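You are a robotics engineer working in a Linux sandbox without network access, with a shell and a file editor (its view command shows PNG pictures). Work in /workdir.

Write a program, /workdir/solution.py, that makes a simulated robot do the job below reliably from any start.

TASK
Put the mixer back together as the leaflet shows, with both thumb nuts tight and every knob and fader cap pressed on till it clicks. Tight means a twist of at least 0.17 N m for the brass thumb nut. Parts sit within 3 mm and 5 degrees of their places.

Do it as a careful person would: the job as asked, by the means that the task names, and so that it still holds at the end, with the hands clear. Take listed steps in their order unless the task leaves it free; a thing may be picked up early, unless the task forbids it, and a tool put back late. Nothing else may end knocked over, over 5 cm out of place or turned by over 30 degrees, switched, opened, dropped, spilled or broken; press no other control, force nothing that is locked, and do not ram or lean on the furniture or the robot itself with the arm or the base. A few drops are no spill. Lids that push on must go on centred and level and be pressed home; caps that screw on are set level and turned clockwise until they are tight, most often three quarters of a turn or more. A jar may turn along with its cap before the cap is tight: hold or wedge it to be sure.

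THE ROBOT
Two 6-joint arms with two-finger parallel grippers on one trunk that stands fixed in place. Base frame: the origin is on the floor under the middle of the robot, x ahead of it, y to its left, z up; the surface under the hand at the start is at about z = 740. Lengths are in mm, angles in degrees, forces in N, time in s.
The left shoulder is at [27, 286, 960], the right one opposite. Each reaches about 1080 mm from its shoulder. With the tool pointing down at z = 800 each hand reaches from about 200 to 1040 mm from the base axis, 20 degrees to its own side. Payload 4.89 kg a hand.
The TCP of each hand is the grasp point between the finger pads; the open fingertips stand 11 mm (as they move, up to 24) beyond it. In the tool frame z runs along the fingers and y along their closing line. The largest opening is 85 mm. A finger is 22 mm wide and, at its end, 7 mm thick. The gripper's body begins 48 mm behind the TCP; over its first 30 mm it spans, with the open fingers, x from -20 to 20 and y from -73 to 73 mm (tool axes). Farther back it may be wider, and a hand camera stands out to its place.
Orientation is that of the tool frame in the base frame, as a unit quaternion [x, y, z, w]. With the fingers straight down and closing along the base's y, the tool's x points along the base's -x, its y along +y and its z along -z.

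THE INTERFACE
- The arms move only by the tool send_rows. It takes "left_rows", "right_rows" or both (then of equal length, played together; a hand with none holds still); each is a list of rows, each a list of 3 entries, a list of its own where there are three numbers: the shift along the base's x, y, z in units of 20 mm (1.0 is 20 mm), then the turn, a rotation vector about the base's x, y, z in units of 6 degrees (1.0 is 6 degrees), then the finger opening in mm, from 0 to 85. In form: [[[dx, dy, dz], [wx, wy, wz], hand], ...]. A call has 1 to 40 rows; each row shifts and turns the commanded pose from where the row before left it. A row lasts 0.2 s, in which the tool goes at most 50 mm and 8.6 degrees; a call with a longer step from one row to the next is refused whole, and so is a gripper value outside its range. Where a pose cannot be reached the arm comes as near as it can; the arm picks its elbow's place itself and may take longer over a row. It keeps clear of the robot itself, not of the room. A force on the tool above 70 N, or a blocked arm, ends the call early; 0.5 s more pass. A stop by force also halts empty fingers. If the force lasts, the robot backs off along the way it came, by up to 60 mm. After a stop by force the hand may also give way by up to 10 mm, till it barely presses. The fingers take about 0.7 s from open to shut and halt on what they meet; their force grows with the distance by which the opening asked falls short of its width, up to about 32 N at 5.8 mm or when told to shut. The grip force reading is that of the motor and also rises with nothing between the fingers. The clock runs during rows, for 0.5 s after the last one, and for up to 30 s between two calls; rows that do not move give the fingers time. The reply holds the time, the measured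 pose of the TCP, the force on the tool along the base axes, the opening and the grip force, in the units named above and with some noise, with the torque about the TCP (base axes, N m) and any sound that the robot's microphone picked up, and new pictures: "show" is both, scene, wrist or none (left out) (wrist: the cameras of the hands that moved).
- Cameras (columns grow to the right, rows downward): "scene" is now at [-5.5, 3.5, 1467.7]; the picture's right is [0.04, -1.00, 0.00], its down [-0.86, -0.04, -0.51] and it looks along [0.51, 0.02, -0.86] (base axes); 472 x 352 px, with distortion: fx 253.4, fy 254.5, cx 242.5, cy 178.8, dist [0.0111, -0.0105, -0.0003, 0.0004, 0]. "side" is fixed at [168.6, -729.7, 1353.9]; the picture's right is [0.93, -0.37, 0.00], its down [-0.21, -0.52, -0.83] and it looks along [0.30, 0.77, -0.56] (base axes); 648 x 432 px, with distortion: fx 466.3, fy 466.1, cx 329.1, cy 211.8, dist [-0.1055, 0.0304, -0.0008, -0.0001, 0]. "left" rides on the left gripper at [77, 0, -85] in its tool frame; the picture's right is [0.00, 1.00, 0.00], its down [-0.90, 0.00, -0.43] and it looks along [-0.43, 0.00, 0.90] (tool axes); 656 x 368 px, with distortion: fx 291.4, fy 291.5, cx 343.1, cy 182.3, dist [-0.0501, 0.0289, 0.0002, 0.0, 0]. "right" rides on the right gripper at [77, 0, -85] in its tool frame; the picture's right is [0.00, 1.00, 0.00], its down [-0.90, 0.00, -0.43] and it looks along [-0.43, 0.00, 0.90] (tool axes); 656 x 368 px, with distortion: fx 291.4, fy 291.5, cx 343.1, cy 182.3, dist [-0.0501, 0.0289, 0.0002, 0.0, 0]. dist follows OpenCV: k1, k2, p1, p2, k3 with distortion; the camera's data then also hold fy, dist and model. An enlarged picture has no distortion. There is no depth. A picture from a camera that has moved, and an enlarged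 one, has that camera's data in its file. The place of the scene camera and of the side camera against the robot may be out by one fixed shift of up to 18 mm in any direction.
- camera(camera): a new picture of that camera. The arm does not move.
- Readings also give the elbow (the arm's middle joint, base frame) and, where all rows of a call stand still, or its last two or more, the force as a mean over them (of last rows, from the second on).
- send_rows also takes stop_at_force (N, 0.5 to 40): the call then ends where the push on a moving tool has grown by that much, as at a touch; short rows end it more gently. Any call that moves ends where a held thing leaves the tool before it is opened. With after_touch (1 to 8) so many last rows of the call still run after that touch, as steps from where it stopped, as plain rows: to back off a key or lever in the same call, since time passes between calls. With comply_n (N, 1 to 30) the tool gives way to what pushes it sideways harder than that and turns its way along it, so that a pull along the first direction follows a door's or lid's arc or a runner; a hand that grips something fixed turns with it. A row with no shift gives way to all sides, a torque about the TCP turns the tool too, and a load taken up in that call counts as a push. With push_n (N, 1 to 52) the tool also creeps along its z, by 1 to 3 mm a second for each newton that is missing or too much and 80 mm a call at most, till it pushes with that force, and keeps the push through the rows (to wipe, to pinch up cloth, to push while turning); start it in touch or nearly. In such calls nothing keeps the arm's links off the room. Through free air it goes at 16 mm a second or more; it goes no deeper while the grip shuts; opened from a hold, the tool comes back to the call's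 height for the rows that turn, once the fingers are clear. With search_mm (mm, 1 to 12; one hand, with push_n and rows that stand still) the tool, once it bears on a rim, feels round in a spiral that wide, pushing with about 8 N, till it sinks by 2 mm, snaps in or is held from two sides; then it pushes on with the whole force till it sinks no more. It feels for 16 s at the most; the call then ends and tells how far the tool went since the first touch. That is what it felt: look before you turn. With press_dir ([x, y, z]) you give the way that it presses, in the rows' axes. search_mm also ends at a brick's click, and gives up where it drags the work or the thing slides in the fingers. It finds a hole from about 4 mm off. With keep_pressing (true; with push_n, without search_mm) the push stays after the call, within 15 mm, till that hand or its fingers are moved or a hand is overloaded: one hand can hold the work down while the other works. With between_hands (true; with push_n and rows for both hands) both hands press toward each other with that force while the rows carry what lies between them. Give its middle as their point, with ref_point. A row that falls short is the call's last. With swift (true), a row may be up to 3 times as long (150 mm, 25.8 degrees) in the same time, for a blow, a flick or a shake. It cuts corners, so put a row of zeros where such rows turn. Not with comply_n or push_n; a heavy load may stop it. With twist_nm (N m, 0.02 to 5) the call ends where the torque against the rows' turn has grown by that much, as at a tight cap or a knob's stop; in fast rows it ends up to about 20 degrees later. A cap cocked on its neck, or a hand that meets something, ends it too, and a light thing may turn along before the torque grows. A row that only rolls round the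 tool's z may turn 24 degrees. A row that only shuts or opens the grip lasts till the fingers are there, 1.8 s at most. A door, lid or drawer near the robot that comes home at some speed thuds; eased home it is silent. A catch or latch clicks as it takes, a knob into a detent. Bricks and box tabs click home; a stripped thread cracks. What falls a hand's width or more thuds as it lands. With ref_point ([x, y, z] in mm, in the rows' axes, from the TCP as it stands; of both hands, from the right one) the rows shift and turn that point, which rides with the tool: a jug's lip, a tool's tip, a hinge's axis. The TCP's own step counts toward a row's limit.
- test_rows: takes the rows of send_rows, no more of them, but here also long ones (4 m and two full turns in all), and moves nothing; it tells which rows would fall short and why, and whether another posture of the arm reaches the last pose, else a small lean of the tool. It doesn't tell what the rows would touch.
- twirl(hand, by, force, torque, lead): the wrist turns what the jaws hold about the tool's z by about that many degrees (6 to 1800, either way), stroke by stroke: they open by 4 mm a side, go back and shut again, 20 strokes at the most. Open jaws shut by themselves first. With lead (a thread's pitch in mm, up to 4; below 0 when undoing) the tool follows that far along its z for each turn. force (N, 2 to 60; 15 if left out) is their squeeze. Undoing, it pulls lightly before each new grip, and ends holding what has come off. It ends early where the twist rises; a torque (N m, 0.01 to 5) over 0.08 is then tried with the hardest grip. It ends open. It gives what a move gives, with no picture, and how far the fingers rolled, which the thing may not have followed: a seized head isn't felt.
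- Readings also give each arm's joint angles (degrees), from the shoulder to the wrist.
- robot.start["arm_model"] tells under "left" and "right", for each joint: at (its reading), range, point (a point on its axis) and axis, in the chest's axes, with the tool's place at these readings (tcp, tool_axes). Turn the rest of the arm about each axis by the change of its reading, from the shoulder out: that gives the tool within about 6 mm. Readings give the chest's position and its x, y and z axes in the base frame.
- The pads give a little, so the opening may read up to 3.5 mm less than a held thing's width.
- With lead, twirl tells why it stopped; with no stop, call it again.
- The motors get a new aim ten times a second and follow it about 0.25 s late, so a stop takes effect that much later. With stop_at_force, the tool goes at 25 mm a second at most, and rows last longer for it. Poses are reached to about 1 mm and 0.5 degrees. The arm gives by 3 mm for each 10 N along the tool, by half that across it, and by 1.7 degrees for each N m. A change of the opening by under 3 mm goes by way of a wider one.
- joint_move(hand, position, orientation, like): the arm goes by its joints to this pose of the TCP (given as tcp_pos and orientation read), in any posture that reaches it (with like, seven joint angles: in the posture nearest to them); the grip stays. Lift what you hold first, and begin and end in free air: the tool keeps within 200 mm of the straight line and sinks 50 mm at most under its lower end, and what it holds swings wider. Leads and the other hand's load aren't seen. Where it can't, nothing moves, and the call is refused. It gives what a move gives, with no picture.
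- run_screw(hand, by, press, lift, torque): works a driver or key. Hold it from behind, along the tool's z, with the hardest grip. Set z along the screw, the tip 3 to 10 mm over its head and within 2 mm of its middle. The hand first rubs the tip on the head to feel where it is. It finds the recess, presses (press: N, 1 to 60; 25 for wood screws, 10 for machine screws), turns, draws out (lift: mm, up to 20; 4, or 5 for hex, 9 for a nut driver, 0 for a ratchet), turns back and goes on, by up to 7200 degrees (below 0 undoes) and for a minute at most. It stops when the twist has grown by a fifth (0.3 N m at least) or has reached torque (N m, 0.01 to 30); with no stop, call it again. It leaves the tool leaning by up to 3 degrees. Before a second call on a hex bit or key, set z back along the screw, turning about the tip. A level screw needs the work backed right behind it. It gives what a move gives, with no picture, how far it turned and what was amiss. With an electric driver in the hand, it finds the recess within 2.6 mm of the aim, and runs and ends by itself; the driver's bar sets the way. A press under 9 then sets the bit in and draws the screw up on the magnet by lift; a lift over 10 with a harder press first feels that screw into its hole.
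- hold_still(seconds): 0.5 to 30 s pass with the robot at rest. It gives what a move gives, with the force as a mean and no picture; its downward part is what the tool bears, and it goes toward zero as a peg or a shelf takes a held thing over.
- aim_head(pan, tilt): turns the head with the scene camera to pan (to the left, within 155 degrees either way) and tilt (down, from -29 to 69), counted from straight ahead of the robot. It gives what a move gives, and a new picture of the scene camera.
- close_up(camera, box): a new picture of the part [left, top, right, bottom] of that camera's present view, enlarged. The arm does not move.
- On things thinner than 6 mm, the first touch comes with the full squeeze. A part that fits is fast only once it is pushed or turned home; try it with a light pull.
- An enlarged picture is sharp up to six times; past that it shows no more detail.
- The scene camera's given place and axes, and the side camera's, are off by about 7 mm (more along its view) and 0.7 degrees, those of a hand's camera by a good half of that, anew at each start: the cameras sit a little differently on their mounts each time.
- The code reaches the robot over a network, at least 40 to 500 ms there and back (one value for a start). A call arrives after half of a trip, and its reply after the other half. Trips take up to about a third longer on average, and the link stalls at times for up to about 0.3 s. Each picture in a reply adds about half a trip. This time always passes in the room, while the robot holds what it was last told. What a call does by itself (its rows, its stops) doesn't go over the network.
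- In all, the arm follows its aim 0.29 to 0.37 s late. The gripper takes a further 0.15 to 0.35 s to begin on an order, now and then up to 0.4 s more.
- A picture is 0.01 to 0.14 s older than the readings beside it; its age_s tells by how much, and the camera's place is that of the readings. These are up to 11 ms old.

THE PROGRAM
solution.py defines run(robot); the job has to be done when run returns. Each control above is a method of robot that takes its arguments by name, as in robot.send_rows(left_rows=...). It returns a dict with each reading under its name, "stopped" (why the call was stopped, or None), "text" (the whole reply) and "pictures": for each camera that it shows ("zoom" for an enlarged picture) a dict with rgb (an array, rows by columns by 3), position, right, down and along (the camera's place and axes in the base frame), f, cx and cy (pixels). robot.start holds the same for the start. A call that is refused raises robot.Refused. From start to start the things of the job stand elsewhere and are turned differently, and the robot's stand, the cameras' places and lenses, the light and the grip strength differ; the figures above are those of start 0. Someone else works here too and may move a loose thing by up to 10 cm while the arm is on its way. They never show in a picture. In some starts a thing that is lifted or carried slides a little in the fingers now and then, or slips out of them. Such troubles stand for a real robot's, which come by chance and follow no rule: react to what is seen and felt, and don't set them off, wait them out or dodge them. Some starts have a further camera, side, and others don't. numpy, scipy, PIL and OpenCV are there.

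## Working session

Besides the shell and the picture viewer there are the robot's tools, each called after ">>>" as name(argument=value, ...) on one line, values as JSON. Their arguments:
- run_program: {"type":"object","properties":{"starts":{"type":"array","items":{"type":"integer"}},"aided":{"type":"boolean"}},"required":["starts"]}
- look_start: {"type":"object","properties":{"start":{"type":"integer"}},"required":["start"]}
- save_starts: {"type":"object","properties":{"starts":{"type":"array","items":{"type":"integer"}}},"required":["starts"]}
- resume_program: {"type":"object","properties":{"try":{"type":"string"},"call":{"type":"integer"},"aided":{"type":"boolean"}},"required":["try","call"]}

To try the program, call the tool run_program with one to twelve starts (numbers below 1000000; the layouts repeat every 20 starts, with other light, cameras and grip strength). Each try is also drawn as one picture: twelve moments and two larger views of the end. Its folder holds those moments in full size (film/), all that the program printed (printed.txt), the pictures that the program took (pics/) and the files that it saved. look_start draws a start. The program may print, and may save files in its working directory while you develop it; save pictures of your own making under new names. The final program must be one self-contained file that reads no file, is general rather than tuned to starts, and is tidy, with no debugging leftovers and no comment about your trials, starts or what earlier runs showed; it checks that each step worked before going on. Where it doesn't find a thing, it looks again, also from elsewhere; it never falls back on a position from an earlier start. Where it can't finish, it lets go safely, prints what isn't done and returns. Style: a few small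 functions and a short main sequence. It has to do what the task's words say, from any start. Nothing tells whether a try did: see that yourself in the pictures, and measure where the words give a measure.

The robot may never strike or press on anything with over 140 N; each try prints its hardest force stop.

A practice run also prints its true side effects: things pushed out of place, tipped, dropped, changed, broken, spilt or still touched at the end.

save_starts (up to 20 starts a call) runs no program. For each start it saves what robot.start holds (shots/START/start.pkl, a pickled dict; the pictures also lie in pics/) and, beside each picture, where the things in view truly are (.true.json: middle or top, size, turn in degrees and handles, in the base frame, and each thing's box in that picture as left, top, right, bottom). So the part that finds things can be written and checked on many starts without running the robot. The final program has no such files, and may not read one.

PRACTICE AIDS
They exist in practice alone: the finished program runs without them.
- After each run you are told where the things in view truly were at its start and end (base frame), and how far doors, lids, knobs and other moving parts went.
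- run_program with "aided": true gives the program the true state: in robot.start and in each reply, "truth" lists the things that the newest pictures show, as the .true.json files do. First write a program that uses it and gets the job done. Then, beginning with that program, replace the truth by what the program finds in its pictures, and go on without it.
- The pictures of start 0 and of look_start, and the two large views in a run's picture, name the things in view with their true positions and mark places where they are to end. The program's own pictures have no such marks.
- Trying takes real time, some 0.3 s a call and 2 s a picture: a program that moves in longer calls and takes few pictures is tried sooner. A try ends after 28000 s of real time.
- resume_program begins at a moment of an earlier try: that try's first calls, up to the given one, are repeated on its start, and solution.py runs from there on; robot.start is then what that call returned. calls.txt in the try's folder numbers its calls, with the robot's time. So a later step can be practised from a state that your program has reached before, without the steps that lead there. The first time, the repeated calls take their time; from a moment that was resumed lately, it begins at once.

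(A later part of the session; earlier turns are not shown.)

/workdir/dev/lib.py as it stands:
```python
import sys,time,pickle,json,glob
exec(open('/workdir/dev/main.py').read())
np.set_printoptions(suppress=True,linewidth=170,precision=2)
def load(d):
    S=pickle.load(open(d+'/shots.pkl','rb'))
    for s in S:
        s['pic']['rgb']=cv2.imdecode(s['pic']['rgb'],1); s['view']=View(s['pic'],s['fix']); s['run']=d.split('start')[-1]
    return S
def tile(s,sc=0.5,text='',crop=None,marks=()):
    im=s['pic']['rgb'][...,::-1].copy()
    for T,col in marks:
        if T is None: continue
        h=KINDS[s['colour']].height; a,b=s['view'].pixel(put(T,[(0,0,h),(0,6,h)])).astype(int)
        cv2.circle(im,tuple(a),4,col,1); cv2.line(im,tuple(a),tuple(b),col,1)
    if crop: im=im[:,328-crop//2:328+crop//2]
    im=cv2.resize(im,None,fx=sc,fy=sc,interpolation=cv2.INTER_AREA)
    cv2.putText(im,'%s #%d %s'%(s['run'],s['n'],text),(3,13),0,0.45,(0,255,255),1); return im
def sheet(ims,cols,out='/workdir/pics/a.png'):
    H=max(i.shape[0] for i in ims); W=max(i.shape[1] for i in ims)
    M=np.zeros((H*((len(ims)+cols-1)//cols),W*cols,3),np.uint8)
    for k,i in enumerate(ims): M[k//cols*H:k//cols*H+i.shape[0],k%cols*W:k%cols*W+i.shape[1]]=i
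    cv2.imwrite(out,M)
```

>>> run_program(starts=[36,37,38,39,40,41,42,43,44,46,51,45])

```text
start 36: the program ran to its end; ended at 1037 s after 330 calls; force stops 0; side effects: none; picture: runs/015_start36/film.png
truly, at the start (base frame, mm): open mixer middle [525.0, 110.0, 770.0], turned -90.0 degrees; mixer faceplate middle [495.0, 344.0, 751.0], turned -94.0 degrees; brass thumb nut middle [647.0, -262.0, 747.0], turned -2.0 degrees; brass thumb nut middle [595.0, -49.0, 747.0], turned -167.0 degrees; red mixer knob middle [359.0, 170.0, 749.0], turned -166.0 degrees; red mixer knob middle [503.0, -22.0, 749.0], turned -46.0 degrees; red mixer knob middle [425.0, -53.0, 749.0], turned -41.0 degrees; red mixer knob middle [355.0, -144.0, 749.0], turned -125.0 degrees; blue mixer knob middle [330.0, 98.0, 749.0], turned 76.0 degrees; blue mixer knob middle [408.0, -209.0, 749.0], turned 156.0 degrees; blue mixer knob middle [426.0, -156.0, 749.0], turned -1.0 degrees; blue mixer knob middle [677.0, -25.0, 749.0], turned -167.0 degrees; green mixer knob middle [568.0, -143.0, 749.0], turned 177.0 degrees; green mixer knob middle [690.0, -143.0, 749.0], turned 2.0 degrees; green mixer knob middle [424.0, -99.0, 749.0], turned 2.0 degrees; green mixer knob middle [345.0, -97.0, 749.0], turned 42.0 degrees
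truly, at the end (base frame, mm): open mixer middle [525.0, 109.0, 770.0], turned -90.0 degrees; mixer faceplate middle [525.0, 110.0, 795.0], turned -90.0 degrees; brass thumb nut middle [634.0, 109.0, 794.0], turned -25.0 degrees; brass thumb nut middle [413.0, 110.0, 794.0], turned 170.0 degrees; red mixer knob middle [599.0, 90.0, 797.0], turned -90.0 degrees; red mixer knob middle [599.0, 52.0, 797.0], turned -91.0 degrees; red mixer knob middle [600.0, 128.0, 797.0], turned -92.0 degrees; red mixer knob middle [600.0, 166.0, 797.0], turned -89.0 degrees; blue mixer knob middle [566.0, 52.0, 797.0], turned -89.0 degrees; blue mixer knob middle [566.0, 90.0, 797.0], turned -89.0 degrees; blue mixer knob middle [567.0, 128.0, 797.0], turned -90.0 degrees; blue mixer knob middle [567.0, 166.0, 797.0], turned -90.0 degrees; green mixer knob middle [534.0, 128.0, 797.0], turned -90.0 degrees; green mixer knob middle [533.0, 90.0, 797.0], turned -91.0 degrees; green mixer knob middle [534.0, 166.0, 797.0], turned -90.0 degrees; green mixer knob middle [533.0, 52.0, 797.0], turned -90.0 degrees
#330 The mixer is together.

start 37: the program ran to its end; ended at 1333 s after 490 calls; force stops 0; side effects: none; picture: runs/015_start37/film.png
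truly, at the start (base frame, mm): open mixer middle [475.0, 60.0, 770.0], turned -90.0 degrees; mixer faceplate middle [449.0, 273.0, 751.0], turned -86.0 degrees; brass thumb nut middle [286.0, -24.0, 747.0], turned 169.0 degrees; brass thumb nut middle [599.0, -289.0, 747.0], turned -37.0 degrees; red mixer knob middle [634.0, -144.0, 749.0], turned 7.0 degrees; red mixer knob middle [333.0, -209.0, 749.0], turned -39.0 degrees; red mixer knob middle [464.0, -190.0, 749.0], turned -5.0 degrees; red mixer knob middle [410.0, -127.0, 749.0], turned 156.0 degrees; blue mixer knob middle [590.0, -126.0, 749.0], turned 69.0 degrees; blue mixer knob middle [306.0, -129.0, 749.0], turned -65.0 degrees; blue mixer knob middle [307.0, 26.0, 749.0], turned -174.0 degrees; blue mixer knob middle [641.0, -269.0, 749.0], turned 159.0 degrees; green mixer knob middle [555.0, -268.0, 749.0], turned 77.0 degrees; green mixer knob middle [649.0, -211.0, 749.0], turned 165.0 degrees; green mixer knob middle [425.0, -67.0, 749.0], turned 7.0 degrees; green mixer knob middle [457.0, -131.0, 749.0], turned 121.0 degrees
truly, at the end (base frame, mm): open mixer middle [474.0, 58.0, 770.0], turned -89.0 degrees; mixer faceplate middle [473.0, 57.0, 795.0], turned -89.0 degrees; brass thumb nut middle [583.0, 59.0, 794.0], turned 62.0 degrees; brass thumb nut middle [362.0, 56.0, 794.0], turned -73.0 degrees; red mixer knob middle [549.0, 2.0, 797.0], turned -90.0 degrees; red mixer knob middle [548.0, 116.0, 797.0], turned -91.0 degrees; red mixer knob middle [548.0, 78.0, 797.0], turned -88.0 degrees; red mixer knob middle [549.0, 40.0, 797.0], turned -90.0 degrees; blue mixer knob middle [516.0, 39.0, 797.0], turned -88.0 degrees; blue mixer knob middle [515.0, 115.0, 797.0], turned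 -92.0 degrees; blue mixer knob middle [515.0, 77.0, 797.0], turned -89.0 degrees; blue mixer knob middle [540.0, -222.0, 748.0], turned 109.0 degrees; green mixer knob middle [483.0, 39.0, 797.0], turned -89.0 degrees; green mixer knob middle [482.0, 115.0, 797.0], turned -92.0 degrees; green mixer knob middle [482.0, 77.0, 797.0], turned -92.0 degrees; green mixer knob middle [483.0, 1.0, 797.0], turned -89.0 degrees
#46 The faceplate: the faceplate rests on the shafts
#121 The brass thumb nut: stopped in row 9 (right hand): the held thing left the tool; the commanded pose is now th
#143 Gave up on the brass thumb nut at (0, -110.5): the part sits beside its place
#239 The blue knob: stopped in row 13 (right hand): the held thing left the tool; the commanded pose is now the mea
#292 The blue knob: the fingers did not close on the part
#301 The blue knob: the fingers did not close on the part
#310 The blue knob: the fingers did not close on the part
#319 The blue knob: the fingers did not close on the part
#327 The blue knob: the fingers met something on their way down
#345 The blue knob: the part does not click on
#362 The blue knob: the part does not click on
#379 The blue knob: the part does not click on
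#395 The blue knob: the part does not click on
#409 The blue knob: the part does not click on
#410 Gave up on the blue knob at (57, 43.5): stopped in row 21 (right hand): the held thing left the tool; the comm
#490  "solution.py", line 855, in assemble
    fit_part(bench, colour, pose((x, y, 0)))
    ~~~~~~~~^^^^^^^^^^^^^^^

start 38: the program ran to its end; ended at 1143 s after 399 calls; force stops 0; side effects: none; picture: runs/015_start38/film.png
truly, at the start (base frame, mm): open mixer middle [475.0, 10.0, 770.0], turned -90.0 degrees; mixer faceplate middle [414.0, 222.0, 751.0], turned 83.0 degrees; brass thumb nut middle [544.0, -372.0, 747.0], turned -54.0 degrees; brass thumb nut middle [609.0, -370.0, 747.0], turned -57.0 degrees; red mixer knob middle [305.0, -154.0, 749.0], turned 88.0 degrees; red mixer knob middle [301.0, -308.0, 749.0], turned 142.0 degrees; red mixer knob middle [299.0, 67.0, 749.0], turned 2.0 degrees; red mixer knob middle [459.0, -173.0, 749.0], turned 135.0 degrees; blue mixer knob middle [487.0, -237.0, 749.0], turned 18.0 degrees; blue mixer knob middle [306.0, -62.0, 749.0], turned 178.0 degrees; blue mixer knob middle [648.0, -298.0, 749.0], turned 15.0 degrees; blue mixer knob middle [331.0, -190.0, 749.0], turned 132.0 degrees; green mixer knob middle [431.0, -224.0, 749.0], turned -144.0 degrees; green mixer knob middle [643.0, -148.0, 749.0], turned 8.0 degrees; green mixer knob middle [638.0, 15.0, 749.0], turned 130.0 degrees; green mixer knob middle [460.0, -293.0, 749.0], turned 18.0 degrees
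truly, at the end (base frame, mm): open mixer middle [474.0, 9.0, 770.0], turned -90.0 degrees; mixer faceplate middle [475.0, 10.0, 795.0], turned -90.0 degrees; brass thumb nut middle [583.0, 9.0, 794.0], turned -79.0 degrees; brass thumb nut middle [362.0, 9.0, 794.0], turned -70.0 degrees; red mixer knob middle [549.0, -10.0, 797.0], turned -90.0 degrees; red mixer knob middle [549.0, -48.0, 797.0], turned -90.0 degrees; red mixer knob middle [549.0, 66.0, 797.0], turned -90.0 degrees; red mixer knob middle [549.0, 28.0, 797.0], turned -90.0 degrees; blue mixer knob middle [516.0, 28.0, 797.0], turned -92.0 degrees; blue mixer knob middle [516.0, -48.0, 797.0], turned -90.0 degrees; blue mixer knob middle [516.0, 66.0, 797.0], turned -89.0 degrees; blue mixer knob middle [516.0, -10.0, 797.0], turned -91.0 degrees; green mixer knob middle [483.0, 66.0, 797.0], turned -90.0 degrees; green mixer knob middle [483.0, 28.0, 797.0], turned -91.0 degrees; green mixer knob middle [483.0, -48.0, 797.0], turned -88.0 degrees; green mixer knob middle [483.0, -10.0, 797.0], turned -91.0 degrees
#48 The faceplate: the faceplate rests on the shafts
#122 The brass thumb nut: the fingers did not close on the part
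#399 The mixer is together.

start 39: the program ran to its end; ended at 987 s after 336 calls; force stops 0; side effects: none; picture: runs/015_start39/film.png
truly, at the start (base frame, mm): open mixer middle [409.0, 53.0, 770.0], turned -86.0 degrees; mixer faceplate middle [388.0, 294.0, 751.0], turned -85.0 degrees; brass thumb nut middle [565.0, -86.0, 747.0], turned -143.0 degrees; brass thumb nut middle [409.0, -163.0, 747.0], turned -180.0 degrees; red mixer knob middle [324.0, -192.0, 749.0], turned 90.0 degrees; red mixer knob middle [286.0, -171.0, 749.0], turned -147.0 degrees; red mixer knob middle [219.0, -145.0, 749.0], turned 170.0 degrees; red mixer knob middle [642.0, -239.0, 749.0], turned -47.0 degrees; blue mixer knob middle [282.0, -86.0, 749.0], turned 171.0 degrees; blue mixer knob middle [522.0, -127.0, 749.0], turned 102.0 degrees; blue mixer knob middle [570.0, -194.0, 749.0], turned 74.0 degrees; blue mixer knob middle [514.0, -178.0, 749.0], turned 6.0 degrees; green mixer knob middle [460.0, -157.0, 749.0], turned -89.0 degrees; green mixer knob middle [358.0, -88.0, 749.0], turned 95.0 degrees; green mixer knob middle [557.0, -240.0, 749.0], turned -104.0 degrees; green mixer knob middle [411.0, -97.0, 749.0], turned -141.0 degrees
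truly, at the end (base frame, mm): open mixer middle [408.0, 52.0, 770.0], turned -86.0 degrees; mixer faceplate middle [408.0, 52.0, 795.0], turned -86.0 degrees; brass thumb nut middle [296.0, 45.0, 794.0], turned -160.0 degrees; brass thumb nut middle [517.0, 60.0, 794.0], turned 153.0 degrees; red mixer knob middle [487.0, 1.0, 797.0], turned -86.0 degrees; red mixer knob middle [482.0, 76.0, 797.0], turned -86.0 degrees; red mixer knob middle [484.0, 38.0, 797.0], turned -86.0 degrees; red mixer knob middle [479.0, 114.0, 797.0], turned -86.0 degrees; blue mixer knob middle [449.0, 74.0, 797.0], turned -84.0 degrees; blue mixer knob middle [454.0, -2.0, 797.0], turned -84.0 degrees; blue mixer knob middle [451.0, 36.0, 797.0], turned -85.0 degrees; blue mixer knob middle [446.0, 112.0, 797.0], turned -85.0 degrees; green mixer knob middle [413.0, 110.0, 797.0], turned -86.0 degrees; green mixer knob middle [421.0, -4.0, 797.0], turned -86.0 degrees; green mixer knob middle [416.0, 72.0, 797.0], turned -85.0 degrees; green mixer knob middle [418.0, 34.0, 797.0], turned -85.0 degrees
#336 The mixer is together.

start 40: the program ran to its end; ended at 928 s after 330 calls; force stops 0; side effects: none; picture: runs/015_start40/film.png
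truly, at the start (base frame, mm): open mixer middle [424.0, 18.0, 770.0], turned 179.0 degrees; mixer faceplate middle [450.0, 265.0, 751.0], turned -85.0 degrees; brass thumb nut middle [677.0, -229.0, 747.0], turned -30.0 degrees; brass thumb nut middle [561.0, -244.0, 747.0], turned -92.0 degrees; red mixer knob middle [267.0, 102.0, 749.0], turned -161.0 degrees; red mixer knob middle [303.0, -179.0, 749.0], turned -179.0 degrees; red mixer knob middle [222.0, -153.0, 749.0], turned 157.0 degrees; red mixer knob middle [359.0, -147.0, 749.0], turned -145.0 degrees; blue mixer knob middle [625.0, -146.0, 749.0], turned 62.0 degrees; blue mixer knob middle [217.0, -263.0, 749.0], turned 10.0 degrees; blue mixer knob middle [583.0, -36.0, 749.0], turned -50.0 degrees; blue mixer knob middle [424.0, -159.0, 749.0], turned 38.0 degrees; green mixer knob middle [281.0, -92.0, 749.0], turned 104.0 degrees; green mixer knob middle [559.0, -204.0, 749.0], turned -134.0 degrees; green mixer knob middle [488.0, -145.0, 749.0], turned 84.0 degrees; green mixer knob middle [496.0, -180.0, 749.0], turned 11.0 degrees
truly, at the end (base frame, mm): open mixer middle [423.0, 18.0, 770.0], turned 180.0 degrees; mixer faceplate middle [423.0, 18.0, 795.0], turned 179.0 degrees; brass thumb nut middle [424.0, 130.0, 794.0], turned -149.0 degrees; brass thumb nut middle [422.0, -91.0, 794.0], turned -71.0 degrees; red mixer knob middle [404.0, -57.0, 797.0], turned 179.0 degrees; red mixer knob middle [480.0, -58.0, 797.0], turned 180.0 degrees; red mixer knob middle [442.0, -58.0, 797.0], turned -180.0 degrees; red mixer knob middle [366.0, -57.0, 797.0], turned 180.0 degrees; blue mixer knob middle [480.0, -25.0, 797.0], turned -180.0 degrees; blue mixer knob middle [366.0, -24.0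, 797.0], turned -180.0 degrees; blue mixer knob middle [404.0, -24.0, 797.0], turned 179.0 degrees; blue mixer knob middle [442.0, -25.0, 797.0], turned 180.0 degrees; green mixer knob middle [442.0, 8.0, 797.0], turned 179.0 degrees; green mixer knob middle [480.0, 8.0, 797.0], turned 179.0 degrees; green mixer knob middle [366.0, 9.0, 797.0], turned -179.0 degrees; green mixer knob middle [404.0, 9.0, 797.0], turned 178.0 degrees
#330 The mixer is together.

start 41: the program ran to its end; ended at 976 s after 339 calls; force stops 0; side effects: none; picture: runs/015_start41/film.png
truly, at the start (base frame, mm): open mixer middle [475.0, 160.0, 770.0], turned -90.0 degrees; mixer faceplate middle [440.0, 387.0, 751.0], turned -89.0 degrees; brass thumb nut middle [543.0, -203.0, 747.0], turned 125.0 degrees; brass thumb nut middle [386.0, -29.0, 747.0], turned -71.0 degrees; red mixer knob middle [431.0, -5.0, 749.0], turned -133.0 degrees; red mixer knob middle [525.0, -61.0, 749.0], turned 16.0 degrees; red mixer knob middle [409.0, -97.0, 749.0], turned 3.0 degrees; red mixer knob middle [596.0, 13.0, 749.0], turned -102.0 degrees; blue mixer knob middle [271.0, 192.0, 749.0], turned 20.0 degrees; blue mixer knob middle [594.0, -24.0, 749.0], turned 103.0 degrees; blue mixer knob middle [570.0, -112.0, 749.0], turned -117.0 degrees; blue mixer knob middle [311.0, 147.0, 749.0], turned -119.0 degrees; green mixer knob middle [642.0, 111.0, 749.0], turned 155.0 degrees; green mixer knob middle [471.0, -74.0, 749.0], turned 6.0 degrees; green mixer knob middle [490.0, -135.0, 749.0], turned -54.0 degrees; green mixer knob middle [311.0, -149.0, 749.0], turned -126.0 degrees
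truly, at the end (base frame, mm): open mixer middle [475.0, 159.0, 770.0], turned -90.0 degrees; mixer faceplate middle [475.0, 158.0, 795.0], turned -90.0 degrees; brass thumb nut middle [584.0, 159.0, 794.0], turned 109.0 degrees; brass thumb nut middle [363.0, 159.0, 794.0], turned -98.0 degrees; red mixer knob middle [550.0, 102.0, 797.0], turned -89.0 degrees; red mixer knob middle [550.0, 140.0, 797.0], turned -91.0 degrees; red mixer knob middle [550.0, 216.0, 797.0], turned -90.0 degrees; red mixer knob middle [550.0, 178.0, 797.0], turned -89.0 degrees; blue mixer knob middle [517.0, 102.0, 797.0], turned -89.0 degrees; blue mixer knob middle [517.0, 178.0, 797.0], turned -90.0 degrees; blue mixer knob middle [517.0, 216.0, 797.0], turned -89.0 degrees; blue mixer knob middle [517.0, 140.0, 797.0], turned -91.0 degrees; green mixer knob middle [484.0, 102.0, 797.0], turned -90.0 degrees; green mixer knob middle [484.0, 140.0, 797.0], turned -92.0 degrees; green mixer knob middle [484.0, 216.0, 797.0], turned -91.0 degrees; green mixer knob middle [484.0, 178.0, 797.0], turned -88.0 degrees
#112 The red knob: the fingers did not close on the part
#339 The mixer is together.

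start 42: the program ran to its end; ended at 1063 s after 408 calls; force stops 0; side effects: none; picture: runs/015_start42/film.png
truly, at the start (base frame, mm): open mixer middle [410.0, 14.0, 770.0], turned -88.0 degrees; mixer faceplate middle [404.0, 254.0, 751.0], turned -94.0 degrees; brass thumb nut middle [431.0, -220.0, 747.0], turned 146.0 degrees; brass thumb nut middle [651.0, -190.0, 747.0], turned 99.0 degrees; red mixer knob middle [535.0, -202.0, 749.0], turned -113.0 degrees; red mixer knob middle [601.0, -294.0, 749.0], turned 106.0 degrees; red mixer knob middle [444.0, -282.0, 749.0], turned 70.0 degrees; red mixer knob middle [283.0, -121.0, 749.0], turned 99.0 degrees; blue mixer knob middle [247.0, -29.0, 749.0], turned 121.0 degrees; blue mixer knob middle [268.0, -242.0, 749.0], turned 65.0 degrees; blue mixer knob middle [572.0, -68.0, 749.0], turned -178.0 degrees; blue mixer knob middle [278.0, -191.0, 749.0], turned 12.0 degrees; green mixer knob middle [472.0, -169.0, 749.0], turned -29.0 degrees; green mixer knob middle [391.0, -146.0, 749.0], turned -71.0 degrees; green mixer knob middle [378.0, -201.0, 749.0], turned 136.0 degrees; green mixer knob middle [602.0, -166.0, 749.0], turned 77.0 degrees
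truly, at the end (base frame, mm): open mixer middle [409.0, 14.0, 770.0], turned -88.0 degrees; mixer faceplate middle [409.0, 14.0, 795.0], turned -88.0 degrees; brass thumb nut middle [298.0, 9.0, 794.0], turned 119.0 degrees; brass thumb nut middle [518.0, 19.0, 794.0], turned -77.0 degrees; red mixer knob middle [482.0, 74.0, 797.0], turned -86.0 degrees; red mixer knob middle [485.0, -2.0, 797.0], turned -87.0 degrees; red mixer knob middle [484.0, 36.0, 797.0], turned -87.0 degrees; red mixer knob middle [487.0, -40.0, 797.0], turned -90.0 degrees; blue mixer knob middle [452.0, -3.0, 797.0], turned -88.0 degrees; blue mixer knob middle [454.0, -41.0, 797.0], turned -87.0 degrees; blue mixer knob middle [451.0, 35.0, 797.0], turned -90.0 degrees; blue mixer knob middle [449.0, 73.0, 797.0], turned -88.0 degrees; green mixer knob middle [418.0, 33.0, 797.0], turned -89.0 degrees; green mixer knob middle [416.0, 71.0, 797.0], turned -88.0 degrees; green mixer knob middle [419.0, -5.0, 797.0], turned -89.0 degrees; green mixer knob middle [421.0, -43.0, 797.0], turned -86.0 degrees
#45 The faceplate: the faceplate rests on the shafts
#208 The blue knob: the part has slid in the fingers
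#408 The mixer is together.

start 43: the program ran to its end; ended at 42 s after 23 calls; force stops 0; side effects: none; picture: runs/015_start43/film.png
truly, at the start (base frame, mm): open mixer middle [832.0, 117.0, 770.0], turned -92.0 degrees; mixer faceplate middle [792.0, 356.0, 751.0], turned -91.0 degrees; brass thumb nut middle [1056.0, -133.0, 747.0], turned -82.0 degrees; brass thumb nut middle [880.0, -58.0, 747.0], turned 81.0 degrees; red mixer knob middle [781.0, -105.0, 749.0], turned -154.0 degrees; red mixer knob middle [903.0, -16.0, 749.0], turned -158.0 degrees; red mixer knob middle [682.0, -65.0, 749.0], turned -179.0 degrees; red mixer knob middle [801.0, -67.0, 749.0], turned -167.0 degrees; blue mixer knob middle [741.0, -163.0, 749.0], turned -28.0 degrees; blue mixer knob middle [932.0, -201.0, 749.0], turned -62.0 degrees; blue mixer knob middle [1017.0, -203.0, 749.0], turned 167.0 degrees; blue mixer knob middle [889.0, -186.0, 749.0], turned 175.0 degrees; green mixer knob middle [736.0, -25.0, 749.0], turned 102.0 degrees; green mixer knob middle [946.0, -158.0, 749.0], turned 97.0 degrees; green mixer knob middle [810.0, -144.0, 749.0], turned -176.0 degrees; green mixer knob middle [942.0, -15.0, 749.0], turned -126.0 degrees
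truly, at the end (base frame, mm): open mixer middle [823.0, 117.0, 770.0], turned -92.0 degrees; mixer faceplate middle [792.0, 356.0, 751.0], turned -91.0 degrees; brass thumb nut middle [1056.0, -133.0, 747.0], turned -82.0 degrees; brass thumb nut middle [880.0, -58.0, 747.0], turned 81.0 degrees; red mixer knob middle [781.0, -105.0, 749.0], turned -154.0 degrees; red mixer knob middle [903.0, -16.0, 749.0], turned -158.0 degrees; red mixer knob middle [682.0, -65.0, 749.0], turned -179.0 degrees; red mixer knob middle [801.0, -67.0, 749.0], turned -167.0 degrees; blue mixer knob middle [741.0, -163.0, 749.0], turned -28.0 degrees; blue mixer knob middle [932.0, -201.0, 749.0], turned -62.0 degrees; blue mixer knob middle [1017.0, -203.0, 749.0], turned 167.0 degrees; blue mixer knob middle [889.0, -186.0, 749.0], turned 175.0 degrees; green mixer knob middle [736.0, -25.0, 749.0], turned 102.0 degrees; green mixer knob middle [946.0, -158.0, 749.0], turned 97.0 degrees; green mixer knob middle [810.0, -144.0, 749.0], turned -176.0 degrees; green mixer knob middle [942.0, -15.0, 749.0], turned -126.0 degrees
#19 Stopped: stopped in row 10 (left hand): the held thing left the tool; the commanded pose is now the measured o
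#23 Not done: faceplate; brass thumb nut at (0, -110.5); brass thumb nut at (0, 110.5); red knob at (-57, 76.5); r

start 44: the program ran to its end; ended at 955 s after 323 calls; force stops 0; side effects: none; picture: runs/015_start44/film.png
truly, at the start (base frame, mm): open mixer middle [425.0, 110.0, 770.0], turned -90.0 degrees; mixer faceplate middle [410.0, 331.0, 751.0], turned 95.0 degrees; brass thumb nut middle [412.0, -109.0, 747.0], turned -96.0 degrees; brass thumb nut middle [547.0, -121.0, 747.0], turned 100.0 degrees; red mixer knob middle [370.0, -101.0, 749.0], turned -95.0 degrees; red mixer knob middle [593.0, -185.0, 749.0], turned -81.0 degrees; red mixer knob middle [255.0, 176.0, 749.0], turned -81.0 degrees; red mixer knob middle [318.0, -155.0, 749.0], turned 31.0 degrees; blue mixer knob middle [384.0, -61.0, 749.0], turned 176.0 degrees; blue mixer knob middle [508.0, -79.0, 749.0], turned 2.0 degrees; blue mixer knob middle [438.0, -183.0, 749.0], turned 23.0 degrees; blue mixer knob middle [226.0, 33.0, 749.0], turned -84.0 degrees; green mixer knob middle [537.0, -39.0, 749.0], turned 18.0 degrees; green mixer knob middle [462.0, -61.0, 749.0], turned 40.0 degrees; green mixer knob middle [275.0, -80.0, 749.0], turned 128.0 degrees; green mixer knob middle [588.0, -81.0, 749.0], turned 27.0 degrees
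truly, at the end (base frame, mm): open mixer middle [425.0, 109.0, 770.0], turned -90.0 degrees; mixer faceplate middle [425.0, 109.0, 795.0], turned -90.0 degrees; brass thumb nut middle [313.0, 109.0, 794.0], turned -117.0 degrees; brass thumb nut middle [534.0, 109.0, 794.0], turned 70.0 degrees; red mixer knob middle [500.0, 90.0, 797.0], turned -90.0 degrees; red mixer knob middle [500.0, 166.0, 797.0], turned -91.0 degrees; red mixer knob middle [500.0, 52.0, 797.0], turned -91.0 degrees; red mixer knob middle [500.0, 128.0, 797.0], turned -92.0 degrees; blue mixer knob middle [467.0, 90.0, 797.0], turned -89.0 degrees; blue mixer knob middle [467.0, 128.0, 797.0], turned -91.0 degrees; blue mixer knob middle [467.0, 52.0, 797.0], turned -89.0 degrees; blue mixer knob middle [467.0, 166.0, 797.0], turned -90.0 degrees; green mixer knob middle [434.0, 166.0, 797.0], turned -89.0 degrees; green mixer knob middle [434.0, 90.0, 797.0], turned -91.0 degrees; green mixer knob middle [434.0, 52.0, 797.0], turned -90.0 degrees; green mixer knob middle [434.0, 128.0, 797.0], turned -90.0 degrees
#323 The mixer is together.

start 46: the program ran to its end; ended at 924 s after 337 calls; force stops 0; side effects: none; picture: runs/015_start46/film.png
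truly, at the start (base frame, mm): open mixer middle [422.0, 117.0, 770.0], turned -92.0 degrees; mixer faceplate middle [452.0, 352.0, 751.0], turned -94.0 degrees; brass thumb nut middle [515.0, -77.0, 747.0], turned -64.0 degrees; brass thumb nut middle [299.0, -48.0, 747.0], turned -162.0 degrees; red mixer knob middle [566.0, -91.0, 749.0], turned -114.0 degrees; red mixer knob middle [467.0, -126.0, 749.0], turned 51.0 degrees; red mixer knob middle [344.0, -180.0, 749.0], turned 119.0 degrees; red mixer knob middle [259.0, -96.0, 749.0], turned -145.0 degrees; blue mixer knob middle [514.0, -124.0, 749.0], turned -172.0 degrees; blue mixer knob middle [442.0, -82.0, 749.0], turned 113.0 degrees; blue mixer knob middle [462.0, -205.0, 749.0], turned -12.0 degrees; blue mixer knob middle [421.0, -22.0, 749.0], turned -44.0 degrees; green mixer knob middle [260.0, 23.0, 749.0], turned -165.0 degrees; green mixer knob middle [379.0, -55.0, 749.0], turned 21.0 degrees; green mixer knob middle [521.0, -180.0, 749.0], turned -100.0 degrees; green mixer knob middle [588.0, -139.0, 749.0], turned 108.0 degrees
truly, at the end (base frame, mm): open mixer middle [422.0, 117.0, 770.0], turned -92.0 degrees; mixer faceplate middle [422.0, 117.0, 795.0], turned -92.0 degrees; brass thumb nut middle [531.0, 112.0, 794.0], turned -90.0 degrees; brass thumb nut middle [310.0, 121.0, 794.0], turned 171.0 degrees; red mixer knob middle [499.0, 171.0, 797.0], turned -91.0 degrees; red mixer knob middle [495.0, 57.0, 797.0], turned -92.0 degrees; red mixer knob middle [496.0, 95.0, 797.0], turned -91.0 degrees; red mixer knob middle [498.0, 133.0, 797.0], turned -91.0 degrees; blue mixer knob middle [466.0, 172.0, 797.0], turned -92.0 degrees; blue mixer knob middle [462.0, 58.0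, 797.0], turned -93.0 degrees; blue mixer knob middle [463.0, 96.0, 797.0], turned -93.0 degrees; blue mixer knob middle [465.0, 134.0, 797.0], turned -91.0 degrees; green mixer knob middle [430.0, 97.0, 797.0], turned -92.0 degrees; green mixer knob middle [432.0, 135.0, 797.0], turned -93.0 degrees; green mixer knob middle [433.0, 173.0, 797.0], turned -91.0 degrees; green mixer knob middle [429.0, 59.0, 797.0], turned -92.0 degrees
#337 The mixer is together.

start 51: the program ran to its end; ended at 1292 s after 399 calls; force stops 0; side effects: none; picture: runs/015_start51/film.png
truly, at the start (base frame, mm): open mixer middle [450.0, 174.0, 770.0], turned 90.0 degrees; mixer faceplate middle [553.0, 391.0, 751.0], turned -92.0 degrees; brass thumb nut middle [681.0, 205.0, 747.0], turned -55.0 degrees; brass thumb nut middle [396.0, -135.0, 747.0], turned 175.0 degrees; red mixer knob middle [646.0, -18.0, 749.0], turned 1.0 degrees; red mixer knob middle [599.0, -81.0, 749.0], turned -180.0 degrees; red mixer knob middle [455.0, -1.0, 749.0], turned 138.0 degrees; red mixer knob middle [669.0, -125.0, 749.0], turned -141.0 degrees; blue mixer knob middle [460.0, -42.0, 749.0], turned 43.0 degrees; blue mixer knob middle [350.0, 9.0, 749.0], turned 21.0 degrees; blue mixer knob middle [410.0, -77.0, 749.0], turned -67.0 degrees; blue mixer knob middle [624.0, 217.0, 749.0], turned -108.0 degrees; green mixer knob middle [726.0, -31.0, 749.0], turned 160.0 degrees; green mixer knob middle [572.0, 55.0, 749.0], turned -9.0 degrees; green mixer knob middle [456.0, -145.0, 749.0], turned -4.0 degrees; green mixer knob middle [395.0, 0.0, 749.0], turned -62.0 degrees
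truly, at the end (base frame, mm): open mixer middle [449.0, 174.0, 770.0], turned 89.0 degrees; mixer faceplate middle [450.0, 174.0, 795.0], turned 89.0 degrees; brass thumb nut middle [341.0, 175.0, 794.0], turned -82.0 degrees; brass thumb nut middle [561.0, 173.0, 794.0], turned 138.0 degrees; red mixer knob middle [375.0, 194.0, 797.0], turned 90.0 degrees; red mixer knob middle [374.0, 156.0, 797.0], turned 91.0 degrees; red mixer knob middle [374.0, 118.0, 797.0], turned 90.0 degrees; red mixer knob middle [375.0, 232.0, 797.0], turned 90.0 degrees; blue mixer knob middle [407.0, 156.0, 797.0], turned 89.0 degrees; blue mixer knob middle [407.0, 118.0, 797.0], turned 90.0 degrees; blue mixer knob middle [408.0, 194.0, 797.0], turned 90.0 degrees; blue mixer knob middle [408.0, 232.0, 797.0], turned 89.0 degrees; green mixer knob middle [440.0, 117.0, 797.0], turned 90.0 degrees; green mixer knob middle [441.0, 231.0, 797.0], turned 91.0 degrees; green mixer knob middle [440.0, 155.0, 797.0], turned 91.0 degrees; green mixer knob middle [441.0, 193.0, 797.0], turned 89.0 degrees
#76 The brass thumb nut: stopped in row 11 (right hand): the held thing left the tool; the commanded pose is now t
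#141 Gave up on the brass thumb nut at (0, 110.5): the nut does not get tight
#165 The red knob: the red knob is not where it should be
#219 The blue knob: the fingers did not close on the part
#399 Not done: brass thumb nut at (0, 110.5)

start 45: the program ran to its end; ended at 978 s after 348 calls; force stops 0; side effects: none; picture: runs/015_start45/film.png
truly, at the start (base frame, mm): open mixer middle [484.0, 136.0, 770.0], turned -90.0 degrees; mixer faceplate middle [460.0, 353.0, 751.0], turned -94.0 degrees; brass thumb nut middle [699.0, -116.0, 747.0], turned 51.0 degrees; brass thumb nut middle [699.0, -52.0, 747.0], turned -116.0 degrees; red mixer knob middle [331.0, -19.0, 749.0], turned 130.0 degrees; red mixer knob middle [473.0, -39.0, 749.0], turned 58.0 degrees; red mixer knob middle [334.0, -133.0, 749.0], turned 105.0 degrees; red mixer knob middle [477.0, -3.0, 749.0], turned 176.0 degrees; blue mixer knob middle [298.0, 70.0, 749.0], turned -23.0 degrees; blue mixer knob middle [281.0, -16.0, 749.0], turned -40.0 degrees; blue mixer knob middle [489.0, -88.0, 749.0], turned -25.0 degrees; blue mixer knob middle [580.0, -28.0, 749.0], turned 148.0 degrees; green mixer knob middle [546.0, -170.0, 749.0], turned -11.0 degrees; green mixer knob middle [280.0, 125.0, 749.0], turned 7.0 degrees; green mixer knob middle [418.0, -6.0, 749.0], turned 161.0 degrees; green mixer knob middle [579.0, -112.0, 749.0], turned -65.0 degrees
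truly, at the end (base frame, mm): open mixer middle [484.0, 135.0, 770.0], turned -91.0 degrees; mixer faceplate middle [484.0, 135.0, 795.0], turned -90.0 degrees; brass thumb nut middle [593.0, 133.0, 794.0], turned 17.0 degrees; brass thumb nut middle [372.0, 136.0, 794.0], turned -154.0 degrees; red mixer knob middle [559.0, 115.0, 797.0], turned -89.0 degrees; red mixer knob middle [559.0, 153.0, 797.0], turned -91.0 degrees; red mixer knob middle [558.0, 77.0, 797.0], turned -90.0 degrees; red mixer knob middle [559.0, 191.0, 797.0], turned -90.0 degrees; blue mixer knob middle [526.0, 115.0, 797.0], turned -91.0 degrees; blue mixer knob middle [526.0, 191.0, 797.0], turned -90.0 degrees; blue mixer knob middle [526.0, 153.0, 797.0], turned -91.0 degrees; blue mixer knob middle [525.0, 77.0, 797.0], turned -90.0 degrees; green mixer knob middle [493.0, 154.0, 797.0], turned -92.0 degrees; green mixer knob middle [492.0, 78.0, 797.0], turned -91.0 degrees; green mixer knob middle [493.0, 116.0, 797.0], turned -89.0 degrees; green mixer knob middle [493.0, 192.0, 797.0], turned -92.0 degrees
#155 The red knob: the fingers did not close on the part
#348 The mixer is together.
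```

```bash
cd /workdir; sed -n '/^ *11[0-9] /,/^ *145 /p' runs/015_start37/log.txt | cut -c1-260; echo; tail -22 runs/015_start37/log.txt | cut -c1-220
```

```text
 112  225.4 scan (array([674.1,  79.4]), 0, -15) 18 br2 re4 bl4 gr4 or2 wh2 402
 115  232.4 scan (array([494.1, 309.4]), 0, -15) 18 br2 re4 bl4 gr4 or2 wh2 402
 115  232.4 plan Grasp right brass at [286.9 -24.  739.3][0. 0. 0.] tool [ 0. -0.  0.] w25 goal [363.6  59.5 786.3][0. 0. 0.] 
 117  238.7 measure [286.6 -23.6 739.3][0. 0. 0.] brass off [-0.2  0.4  0. ][0. 0. 0.]
 118  241.8     ['take', 'move'] {'stop_at_force': 8} [286.1, -24.0, 794.4] F [0.2, -0.2, 1.3] w 36.7  
 119  243.8     ['take', 'move'] {'stop_at_force': 8} [287.4, -22.9, 767.0] F [-0.6, 0.3, 0.0] w 36.7  
 120  245.1 take None w 25.0 held [ 0.8  0.  27.7][-0.1  0.   0.3]
 121  247.3     ['travel', 'move'] {} [303.7, -4.5, 846.7] F [-1.0, -1.7, 0.4] w 0.1 stopped in row 9 (right hand): the held thing left the tool; the commanded pose is now the measured one 
 121  247.3 PRINT The brass thumb nut: stopped in row 9 (right hand): the held thing left the tool; the commanded pose is now the measured one
 125  252.2 scan (array([303.3,  -5.6]),) 18 br2 re4 bl4 gr4 or2 wh2 402
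 125  252.2 plan Grasp right brass at [ 599.2 -289.5  739.3][0. 0. 0.] tool [ 0. -0.  0.] w25 goal [363.6  59.5 786.3][0. 0. 0.] 
 127  259.0 measure [ 599.6 -288.7  739.3][0. 0. 0.] brass off [0.4 0.8 0. ][0. 0. 0.]
 128  262.2     ['take', 'move'] {'stop_at_force': 8} [602.1, -287.7, 792.1] F [-0.3, 0.3, -0.5] w 37.3  
 129  263.9     ['take', 'move'] {'stop_at_force': 8} [600.0, -290.3, 766.8] F [0.2, 0.8, -0.3] w 37.3  
 130  265.5 take None w 23.5 held [ 0.4  0.  27.5][0.  0.1 0.1]
 132  271.6 measure [360.7  61.9 818.4][ 0.  -0.   0.1] brass off [ 0.5 -0.3  0. ][ 0.  0. -0.]
 134  274.4     ['set_on_stud', 'move'] {'stop_at_force': 4} [363.8, 59.5, 825.1] F [-2.1, -0.9, -0.4] w 23.5 stopped in row 5 (right hand): the force on the tool changed by as much as was asked; the commanded pose now lies on the row's lin 
 135  285.5     ['mount', 'set_on_stud'] {'push_n': 8, 'search_mm': 4} [362.1, 56.5, 819.0] F [0.3, 1.0, 1.0] w 23.5 stopped in row 1 (right hand): it sank and bears again, or is held from two sides; the commanded pose is now the measured one {'the right tool 
 136  350.5     ['fit_part', 'tighten'] {'hand': 'right', 'by': 1800, 'force': 15, 'torque': 0.25, 'lead': 1.0} [362.0, 56.6, 817.1] F [-0.6, -0.1, 0.3] w 35.9  {'fingers rolled': 1010.0, 'strokes': 7}
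 137  351.4     ['tighten', 'move'] {'stop_at_force': 5} [360.9, 55.3, 815.8] F [0.3, 0.4, 0.2] w 35.9  
 138  415.0     ['fit_part', 'tighten'] {'hand': 'right', 'by': 1800, 'force': 15, 'torque': 0.25, 'lead': 1.0} [362.0, 55.3, 813.8] F [-0.3, 0.4, 0.9] w 35.9  {'fingers rolled': 900.0, 'strokes': 6}
 139  416.0     ['tighten', 'move'] {'stop_at_force': 5} [361.9, 56.2, 815.3] F [0.4, 0.3, -0.3] w 35.9  
 140  453.4     ['fit_part', 'tighten'] {'hand': 'right', 'by': 1800, 'force': 15, 'torque': 0.25, 'lead': 1.0} [361.9, 56.5, 814.5] F [0.7, -0.5, -0.1] w 35.8 the twist at the wrist rose to the torque asked for {'fingers rolled': 263.0, 'strokes': 4}
 140  453.4 tighten None 
 143  456.6 measure [362.5  56.4 786.3][0. 0. 0.] brass off [-1.1 -3.2  0. ][-0.  0. -0.]
 143  456.6 PRINT Gave up on the brass thumb nut at (0, -110.5): the part sits beside its place
 143  456.6 plan Grasp right brass at [251.6  -8.4 739.3][0. 0. 0.] tool [ 0. -0.  0.] w25 goal [584.6  59.2 786.3][0. 0. 0.] 
 145  459.2 measure [252.6  -8.3 739.3][0. 0. 0.] brass off [1.  0.1 0. ][0. 0. 0.]

    r = f(*a, **k); log(name, sh(r), after(r, *a) if after else ''); return r
  File "solution.py", line 822, in fit_part
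    mount(grasp, 2.5 + failures)
    ~~~~~^^^^^^^^^^^^^^^^^^^^^^^
  File "solution.py", line 786, in mount
    expected = hand.T @ hand.held
               ~~~~~~~^~~~~~~~~~~
ValueError: matmul: Input operand 1 does not have enough dimensions (has 0, gufunc core with signature (n?,k),(k,m?)->(n?,m?) requires 1)

 490 1332.5 PRINT  "solution.py", line 855, in assemble
    fit_part(bench, colour, pose((x, y, 0)))
    ~~~~~~~~^^^^^^^^^^^^^^^^^^^^^^^^^^^^^^^^
  File "solution.py", line 908, in w
    r = f(*a, **k); log(name, sh(r), after(r, *a) if after else ''); return r
  File "solution.py", line 822, in fit_part
    mount(grasp, 2.5 + failures)
    ~~~~~^^^^^^^^^^^^^^^^^^^^^^^
  File "solution.py", line 786, in mount
    expected = hand.T @ hand.held
               ~~~~~~~^~~~~~~~~~~
ValueError: matmul: Input operand 1 does not have enough dimensions (has 0, gufunc core with signature (n?,k),(k,m?)->(n?,m?) requires 1)
```

```bash
cd /workdir; awk '$1>=68 && $1<=142' runs/015_start51/log.txt | cut -c1-300
```

```text
  70  137.9 scan (array([472.3, 424.1]), 0, -15) 18 br2 re4 bl4 gr4 or2 wh2 441
  70  137.9 plan Grasp right brass at [682.9 204.4 739.4][0. 0. 0.] tool [ 0. -0.  0.] w25 goal [562.8 172.2 786.4][ 0. -0. -0.] 
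  72  145.0 measure [682.5 204.9 739.4][0. 0. 0.] brass off [-0.4  0.5  0. ][0. 0. 0.]
  73  148.0     ['take', 'move'] {'stop_at_force': 8} [683.4, 204.3, 793.2] F [0.6, -0.7, 0.4] w 37.0  
  74  149.8     ['take', 'move'] {'stop_at_force': 8} [682.9, 205.9, 767.4] F [0.6, -0.1, -0.9] w 37.0  
  75  151.3 take None w 24.9 held [ 0.4  0.  28.1][-0.2 -0.1  0.3]
  76  153.9     ['travel', 'move'] {} [605.6, 204.0, 844.7] F [0.3, 0.0, -1.3] w 0.1 stopped in row 11 (right hand): the held thing left the tool; the commanded pose is now the measured one 
  76  153.9 PRINT The brass thumb nut: stopped in row 11 (right hand): the held thing left the tool; the commanded pose is now the measured one
  80  159.1 scan (array([605.5, 204.2]),) 17 br1 re4 bl4 gr4 or2 wh2 441
  80  159.1 plan Grasp right brass at [ 397.  -135.4  739.4][0. 0. 0.] tool [12.  0.  0.] w25 goal [562.8 172.2 786.4][-12.  -0.   0.] 
  82  165.6 measure [ 397.1 -135.   739.4][0. 0. 0.] brass off [0.2 0.5 0. ][0. 0. 0.]
  83  168.6     ['take', 'move'] {'stop_at_force': 8} [395.5, -135.9, 794.4] F [-0.1, -0.5, 0.4] w 37.2  
  84  170.4     ['take', 'move'] {'stop_at_force': 8} [396.7, -134.0, 766.7] F [-0.4, -0.5, 0.0] w 37.2  
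  85  171.7 take None w 25.6 held [-0.2  0.  27.4][11.6  0.  -0.5]
  87  177.2 measure [563.5 171.3 819.7][-11.9   0.    0.5] brass off [ 0.  -0.5 -0. ][0. 0. 0.]
  89  180.1     ['set_on_stud', 'move'] {'stop_at_force': 4} [562.4, 173.4, 819.9] F [-0.4, 0.7, 0.4] w 25.3 stopped in row 7 (right hand): the force on the tool changed by as much as was asked; the commanded pose now lies on the row's lin 
  90  244.2     ['fit_part', 'tighten'] {'hand': 'right', 'by': 1800, 'force': 15, 'torque': 0.25, 'lead': 1.0} [562.3, 173.4, 817.6] F [0.3, 0.4, 0.0] w 38.0  {'fingers rolled': 1010.0, 'strokes': 7}
  91  245.1     ['tighten', 'move'] {'stop_at_force': 5} [562.7, 172.3, 816.7] F [1.5, -0.3, 0.4] w 38.0  
  92  308.6     ['fit_part', 'tighten'] {'hand': 'right', 'by': 1800, 'force': 15, 'torque': 0.25, 'lead': 1.0} [562.1, 173.4, 814.0] F [-0.3, 0.3, -0.5] w 37.2  {'fingers rolled': 900.0, 'strokes': 6}
  93  309.5     ['tighten', 'move'] {'stop_at_force': 5} [562.3, 173.2, 816.9] F [0.1, -0.6, 0.2] w 37.2  
  94  345.9     ['fit_part', 'tighten'] {'hand': 'right', 'by': 1800, 'force': 15, 'torque': 0.25, 'lead': 1.0} [562.3, 172.7, 816.4] F [-0.3, -0.5, 0.5] w 37.2 the twist at the wrist rose to the torque asked for {'fingers rolled': 293.0, 'strokes': 4}
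  94  345.9 tighten None 
  97  348.8 measure [562.7 173.1 786.4][-12.  -0.   0.] brass off [-0.2  0.8 -0. ][-0.  0. -0.]
  97  348.8 confirm None 
  97  348.8 fit_part None =========== brass [   0.  -110.5]
 100  353.4 scan (array([282.3, 194.1]), 0, -15) 16 br0 re4 bl4 gr4 or2 wh2 441
 103  358.5 scan (array([ 282.3, -115.9]), 0, -15) 16 br0 re4 bl4 gr4 or2 wh2 441
 106  363.4 scan (array([ 472.3, -115.9]), 0, -15) 16 br0 re4 bl4 gr4 or2 wh2 441
 109  369.5 scan (array([ 652.3, -115.9]), 0, -15) 16 br0 re4 bl4 gr4 or2 wh2 510
 112  377.0 scan (array([652.3, 194.1]), 0, -15) 17 br1 re4 bl4 gr4 or2 wh2 702
 115  384.8 scan (array([472.3, 424.1]), 0, -15) 17 br1 re4 bl4 gr4 or2 wh2 869
 115  384.8 plan Grasp left brass at [747.5 126.  739.4][0. 0. 0.] tool [ 0. -0.  0.] w25 goal [341.5 176.3 786.6][ 0. -0. -0.] 
 119  399.4 measure [747.1 129.4 739.6][0. 0. 0.] brass off [-0.5  3.4  0. ][0. 0. 0.]
 120  402.5     ['take', 'move'] {'stop_at_force': 8} [746.7, 130.4, 794.9] F [0.2, 0.7, 0.0] w 36.9  
 121  404.3     ['take', 'move'] {'stop_at_force': 8} [746.2, 129.3, 768.6] F [-1.6, -0.2, 3.4] w 36.9  
 122  405.6 take None w 24.0 held [-0.1  0.  27.6][-0.  -0.3  0.1]
 124  411.7 measure [342.4 178.4 817.8][-0.1  0.  -0. ] brass off [1.3 1.1 0. ][0. 0. 0.]
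 129  417.7     ['set_on_stud', 'move'] {'stop_at_force': 4} [340.9, 174.9, 818.6] F [1.8, 0.7, -0.5] w 24.0 stopped in row 9 (left hand): the force on the tool changed by as much as was asked; the commanded pose now lies on the row's line 
 130  484.6     ['fit_part', 'tighten'] {'hand': 'left', 'by': 1800, 'force': 15, 'torque': 0.25, 'lead': 1.0} [340.5, 174.9, 818.9] F [0.3, 0.5, 0.1] w 36.4  {'fingers rolled': 890.0, 'strokes': 6}
 131  485.4     ['tighten', 'move'] {'stop_at_force': 5} [340.3, 175.0, 816.8] F [0.0, 0.7, 0.0] w 36.4  
 132  548.3     ['fit_part', 'tighten'] {'hand': 'left', 'by': 1800, 'force': 15, 'torque': 0.25, 'lead': 1.0} [341.3, 174.6, 817.6] F [-0.5, -0.4, 0.1] w 37.0  {'fingers rolled': 900.0, 'strokes': 6}
 133  549.2     ['tighten', 'move'] {'stop_at_force': 5} [341.3, 174.5, 816.2] F [0.4, 0.4, 0.4] w 37.0  
 134  612.4     ['fit_part', 'tighten'] {'hand': 'left', 'by': 1800, 'force': 15, 'torque': 0.25, 'lead': 1.0} [340.2, 174.8, 818.0] F [-0.6, -0.2, -0.3] w 37.0  {'fingers rolled': 900.0, 'strokes': 6}
 135  613.3     ['tighten', 'move'] {'stop_at_force': 5} [340.3, 174.7, 816.1] F [0.6, -0.4, -0.4] w 37.0  
 136  676.6     ['fit_part', 'tighten'] {'hand': 'left', 'by': 1800, 'force': 15, 'torque': 0.25, 'lead': 1.0} [340.4, 174.9, 817.7] F [0.1, 0.6, 1.2] w 36.2  {'fingers rolled': 900.0, 'strokes': 6}
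 137  677.5     ['tighten', 'move'] {'stop_at_force': 5} [340.3, 174.9, 816.7] F [0.8, 1.3, 0.2] w 36.2  
 138  746.3     ['fit_part', 'tighten'] {'hand': 'left', 'by': 1800, 'force': 15, 'torque': 0.25, 'lead': 1.0} [340.1, 175.0, 818.2] F [0.1, 0.6, -0.4] w 36.2  {'fingers rolled': 900.0, 'strokes': 6}
 139  747.2     ['tighten', 'move'] {'stop_at_force': 5} [340.1, 174.8, 817.1] F [1.1, 0.3, 0.3] w 36.2  
 140  821.6     ['fit_part', 'tighten'] {'hand': 'left', 'by': 1800, 'force': 15, 'torque': 0.25, 'lead': 1.0} [339.6, 174.8, 818.6] F [0.8, 0.1, -0.4] w 36.2  {'fingers rolled': 900.0, 'strokes': 6}
 141  822.5     ['tighten', 'move'] {'stop_at_force': 5} [339.7, 174.8, 817.3] F [-0.7, -0.3, -0.4] w 36.2  
 141  822.5 PRINT Gave up on the brass thumb nut at (0, 110.5): the nut does not get tight
 141  822.5 plan Grasp right red at [456.7  -1.7 739.4][138.4   0.    0. ] tool [18.4 -0.   0. ] w17 goal [374.9 118.4 786.4][89.  0. -0.] 
```

```bash
cd /workdir; cat dev/t11.py; python3 dev/t11.py 3 015_start51:72,119,124,80,112,115; grep -h "tighten'\] {'hand': 'left'" runs/01[145]*/log.txt | grep -c "torque asked"; ls runs/015_start51 runs/015_start51/film; grep -n "twirl" runs/015_start51/calls.txt | head -12 | cut -c1-400
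```

```text
exec(open('/workdir/dev/lib.py').read())
ims=[]
for a in sys.argv[2:]:
    d,ns=a.split(':'); S={s['n']:s for s in load(glob.glob('runs/'+d)[0])}
    for n in ns.split(','):
        n=min(S,key=lambda k:abs(k-int(n))); s=S[n]
        im=tile(s,0.68,s['tag'].split('/')[-1],marks=[(s.get('guess'),(0,255,0)),(s.get('found'),(0,0,255))] if s.get('colour') else [])
        ims.append(im[:330])
sheet(ims,int(sys.argv[1]))
1
runs/015_start51:
calls.txt
film
film.png
log.txt
pics
printed.txt
shots.pkl
solution.py

runs/015_start51/film:
00_0s.png
01_19s.png
02_45s.png
03_74s.png
04_106s.png
05_137s.png
06_244s.png
07_389s.png
08_612s.png
09_865s.png
10_1068s.png
11_1292s.png
90:90 244.2 s twirl
92:92 308.6 s twirl
94:94 345.9 s twirl
130:130 484.6 s twirl
132:132 548.3 s twirl
134:134 612.4 s twirl
136:136 676.6 s twirl
138:138 746.3 s twirl
140:140 821.6 s twirl
```

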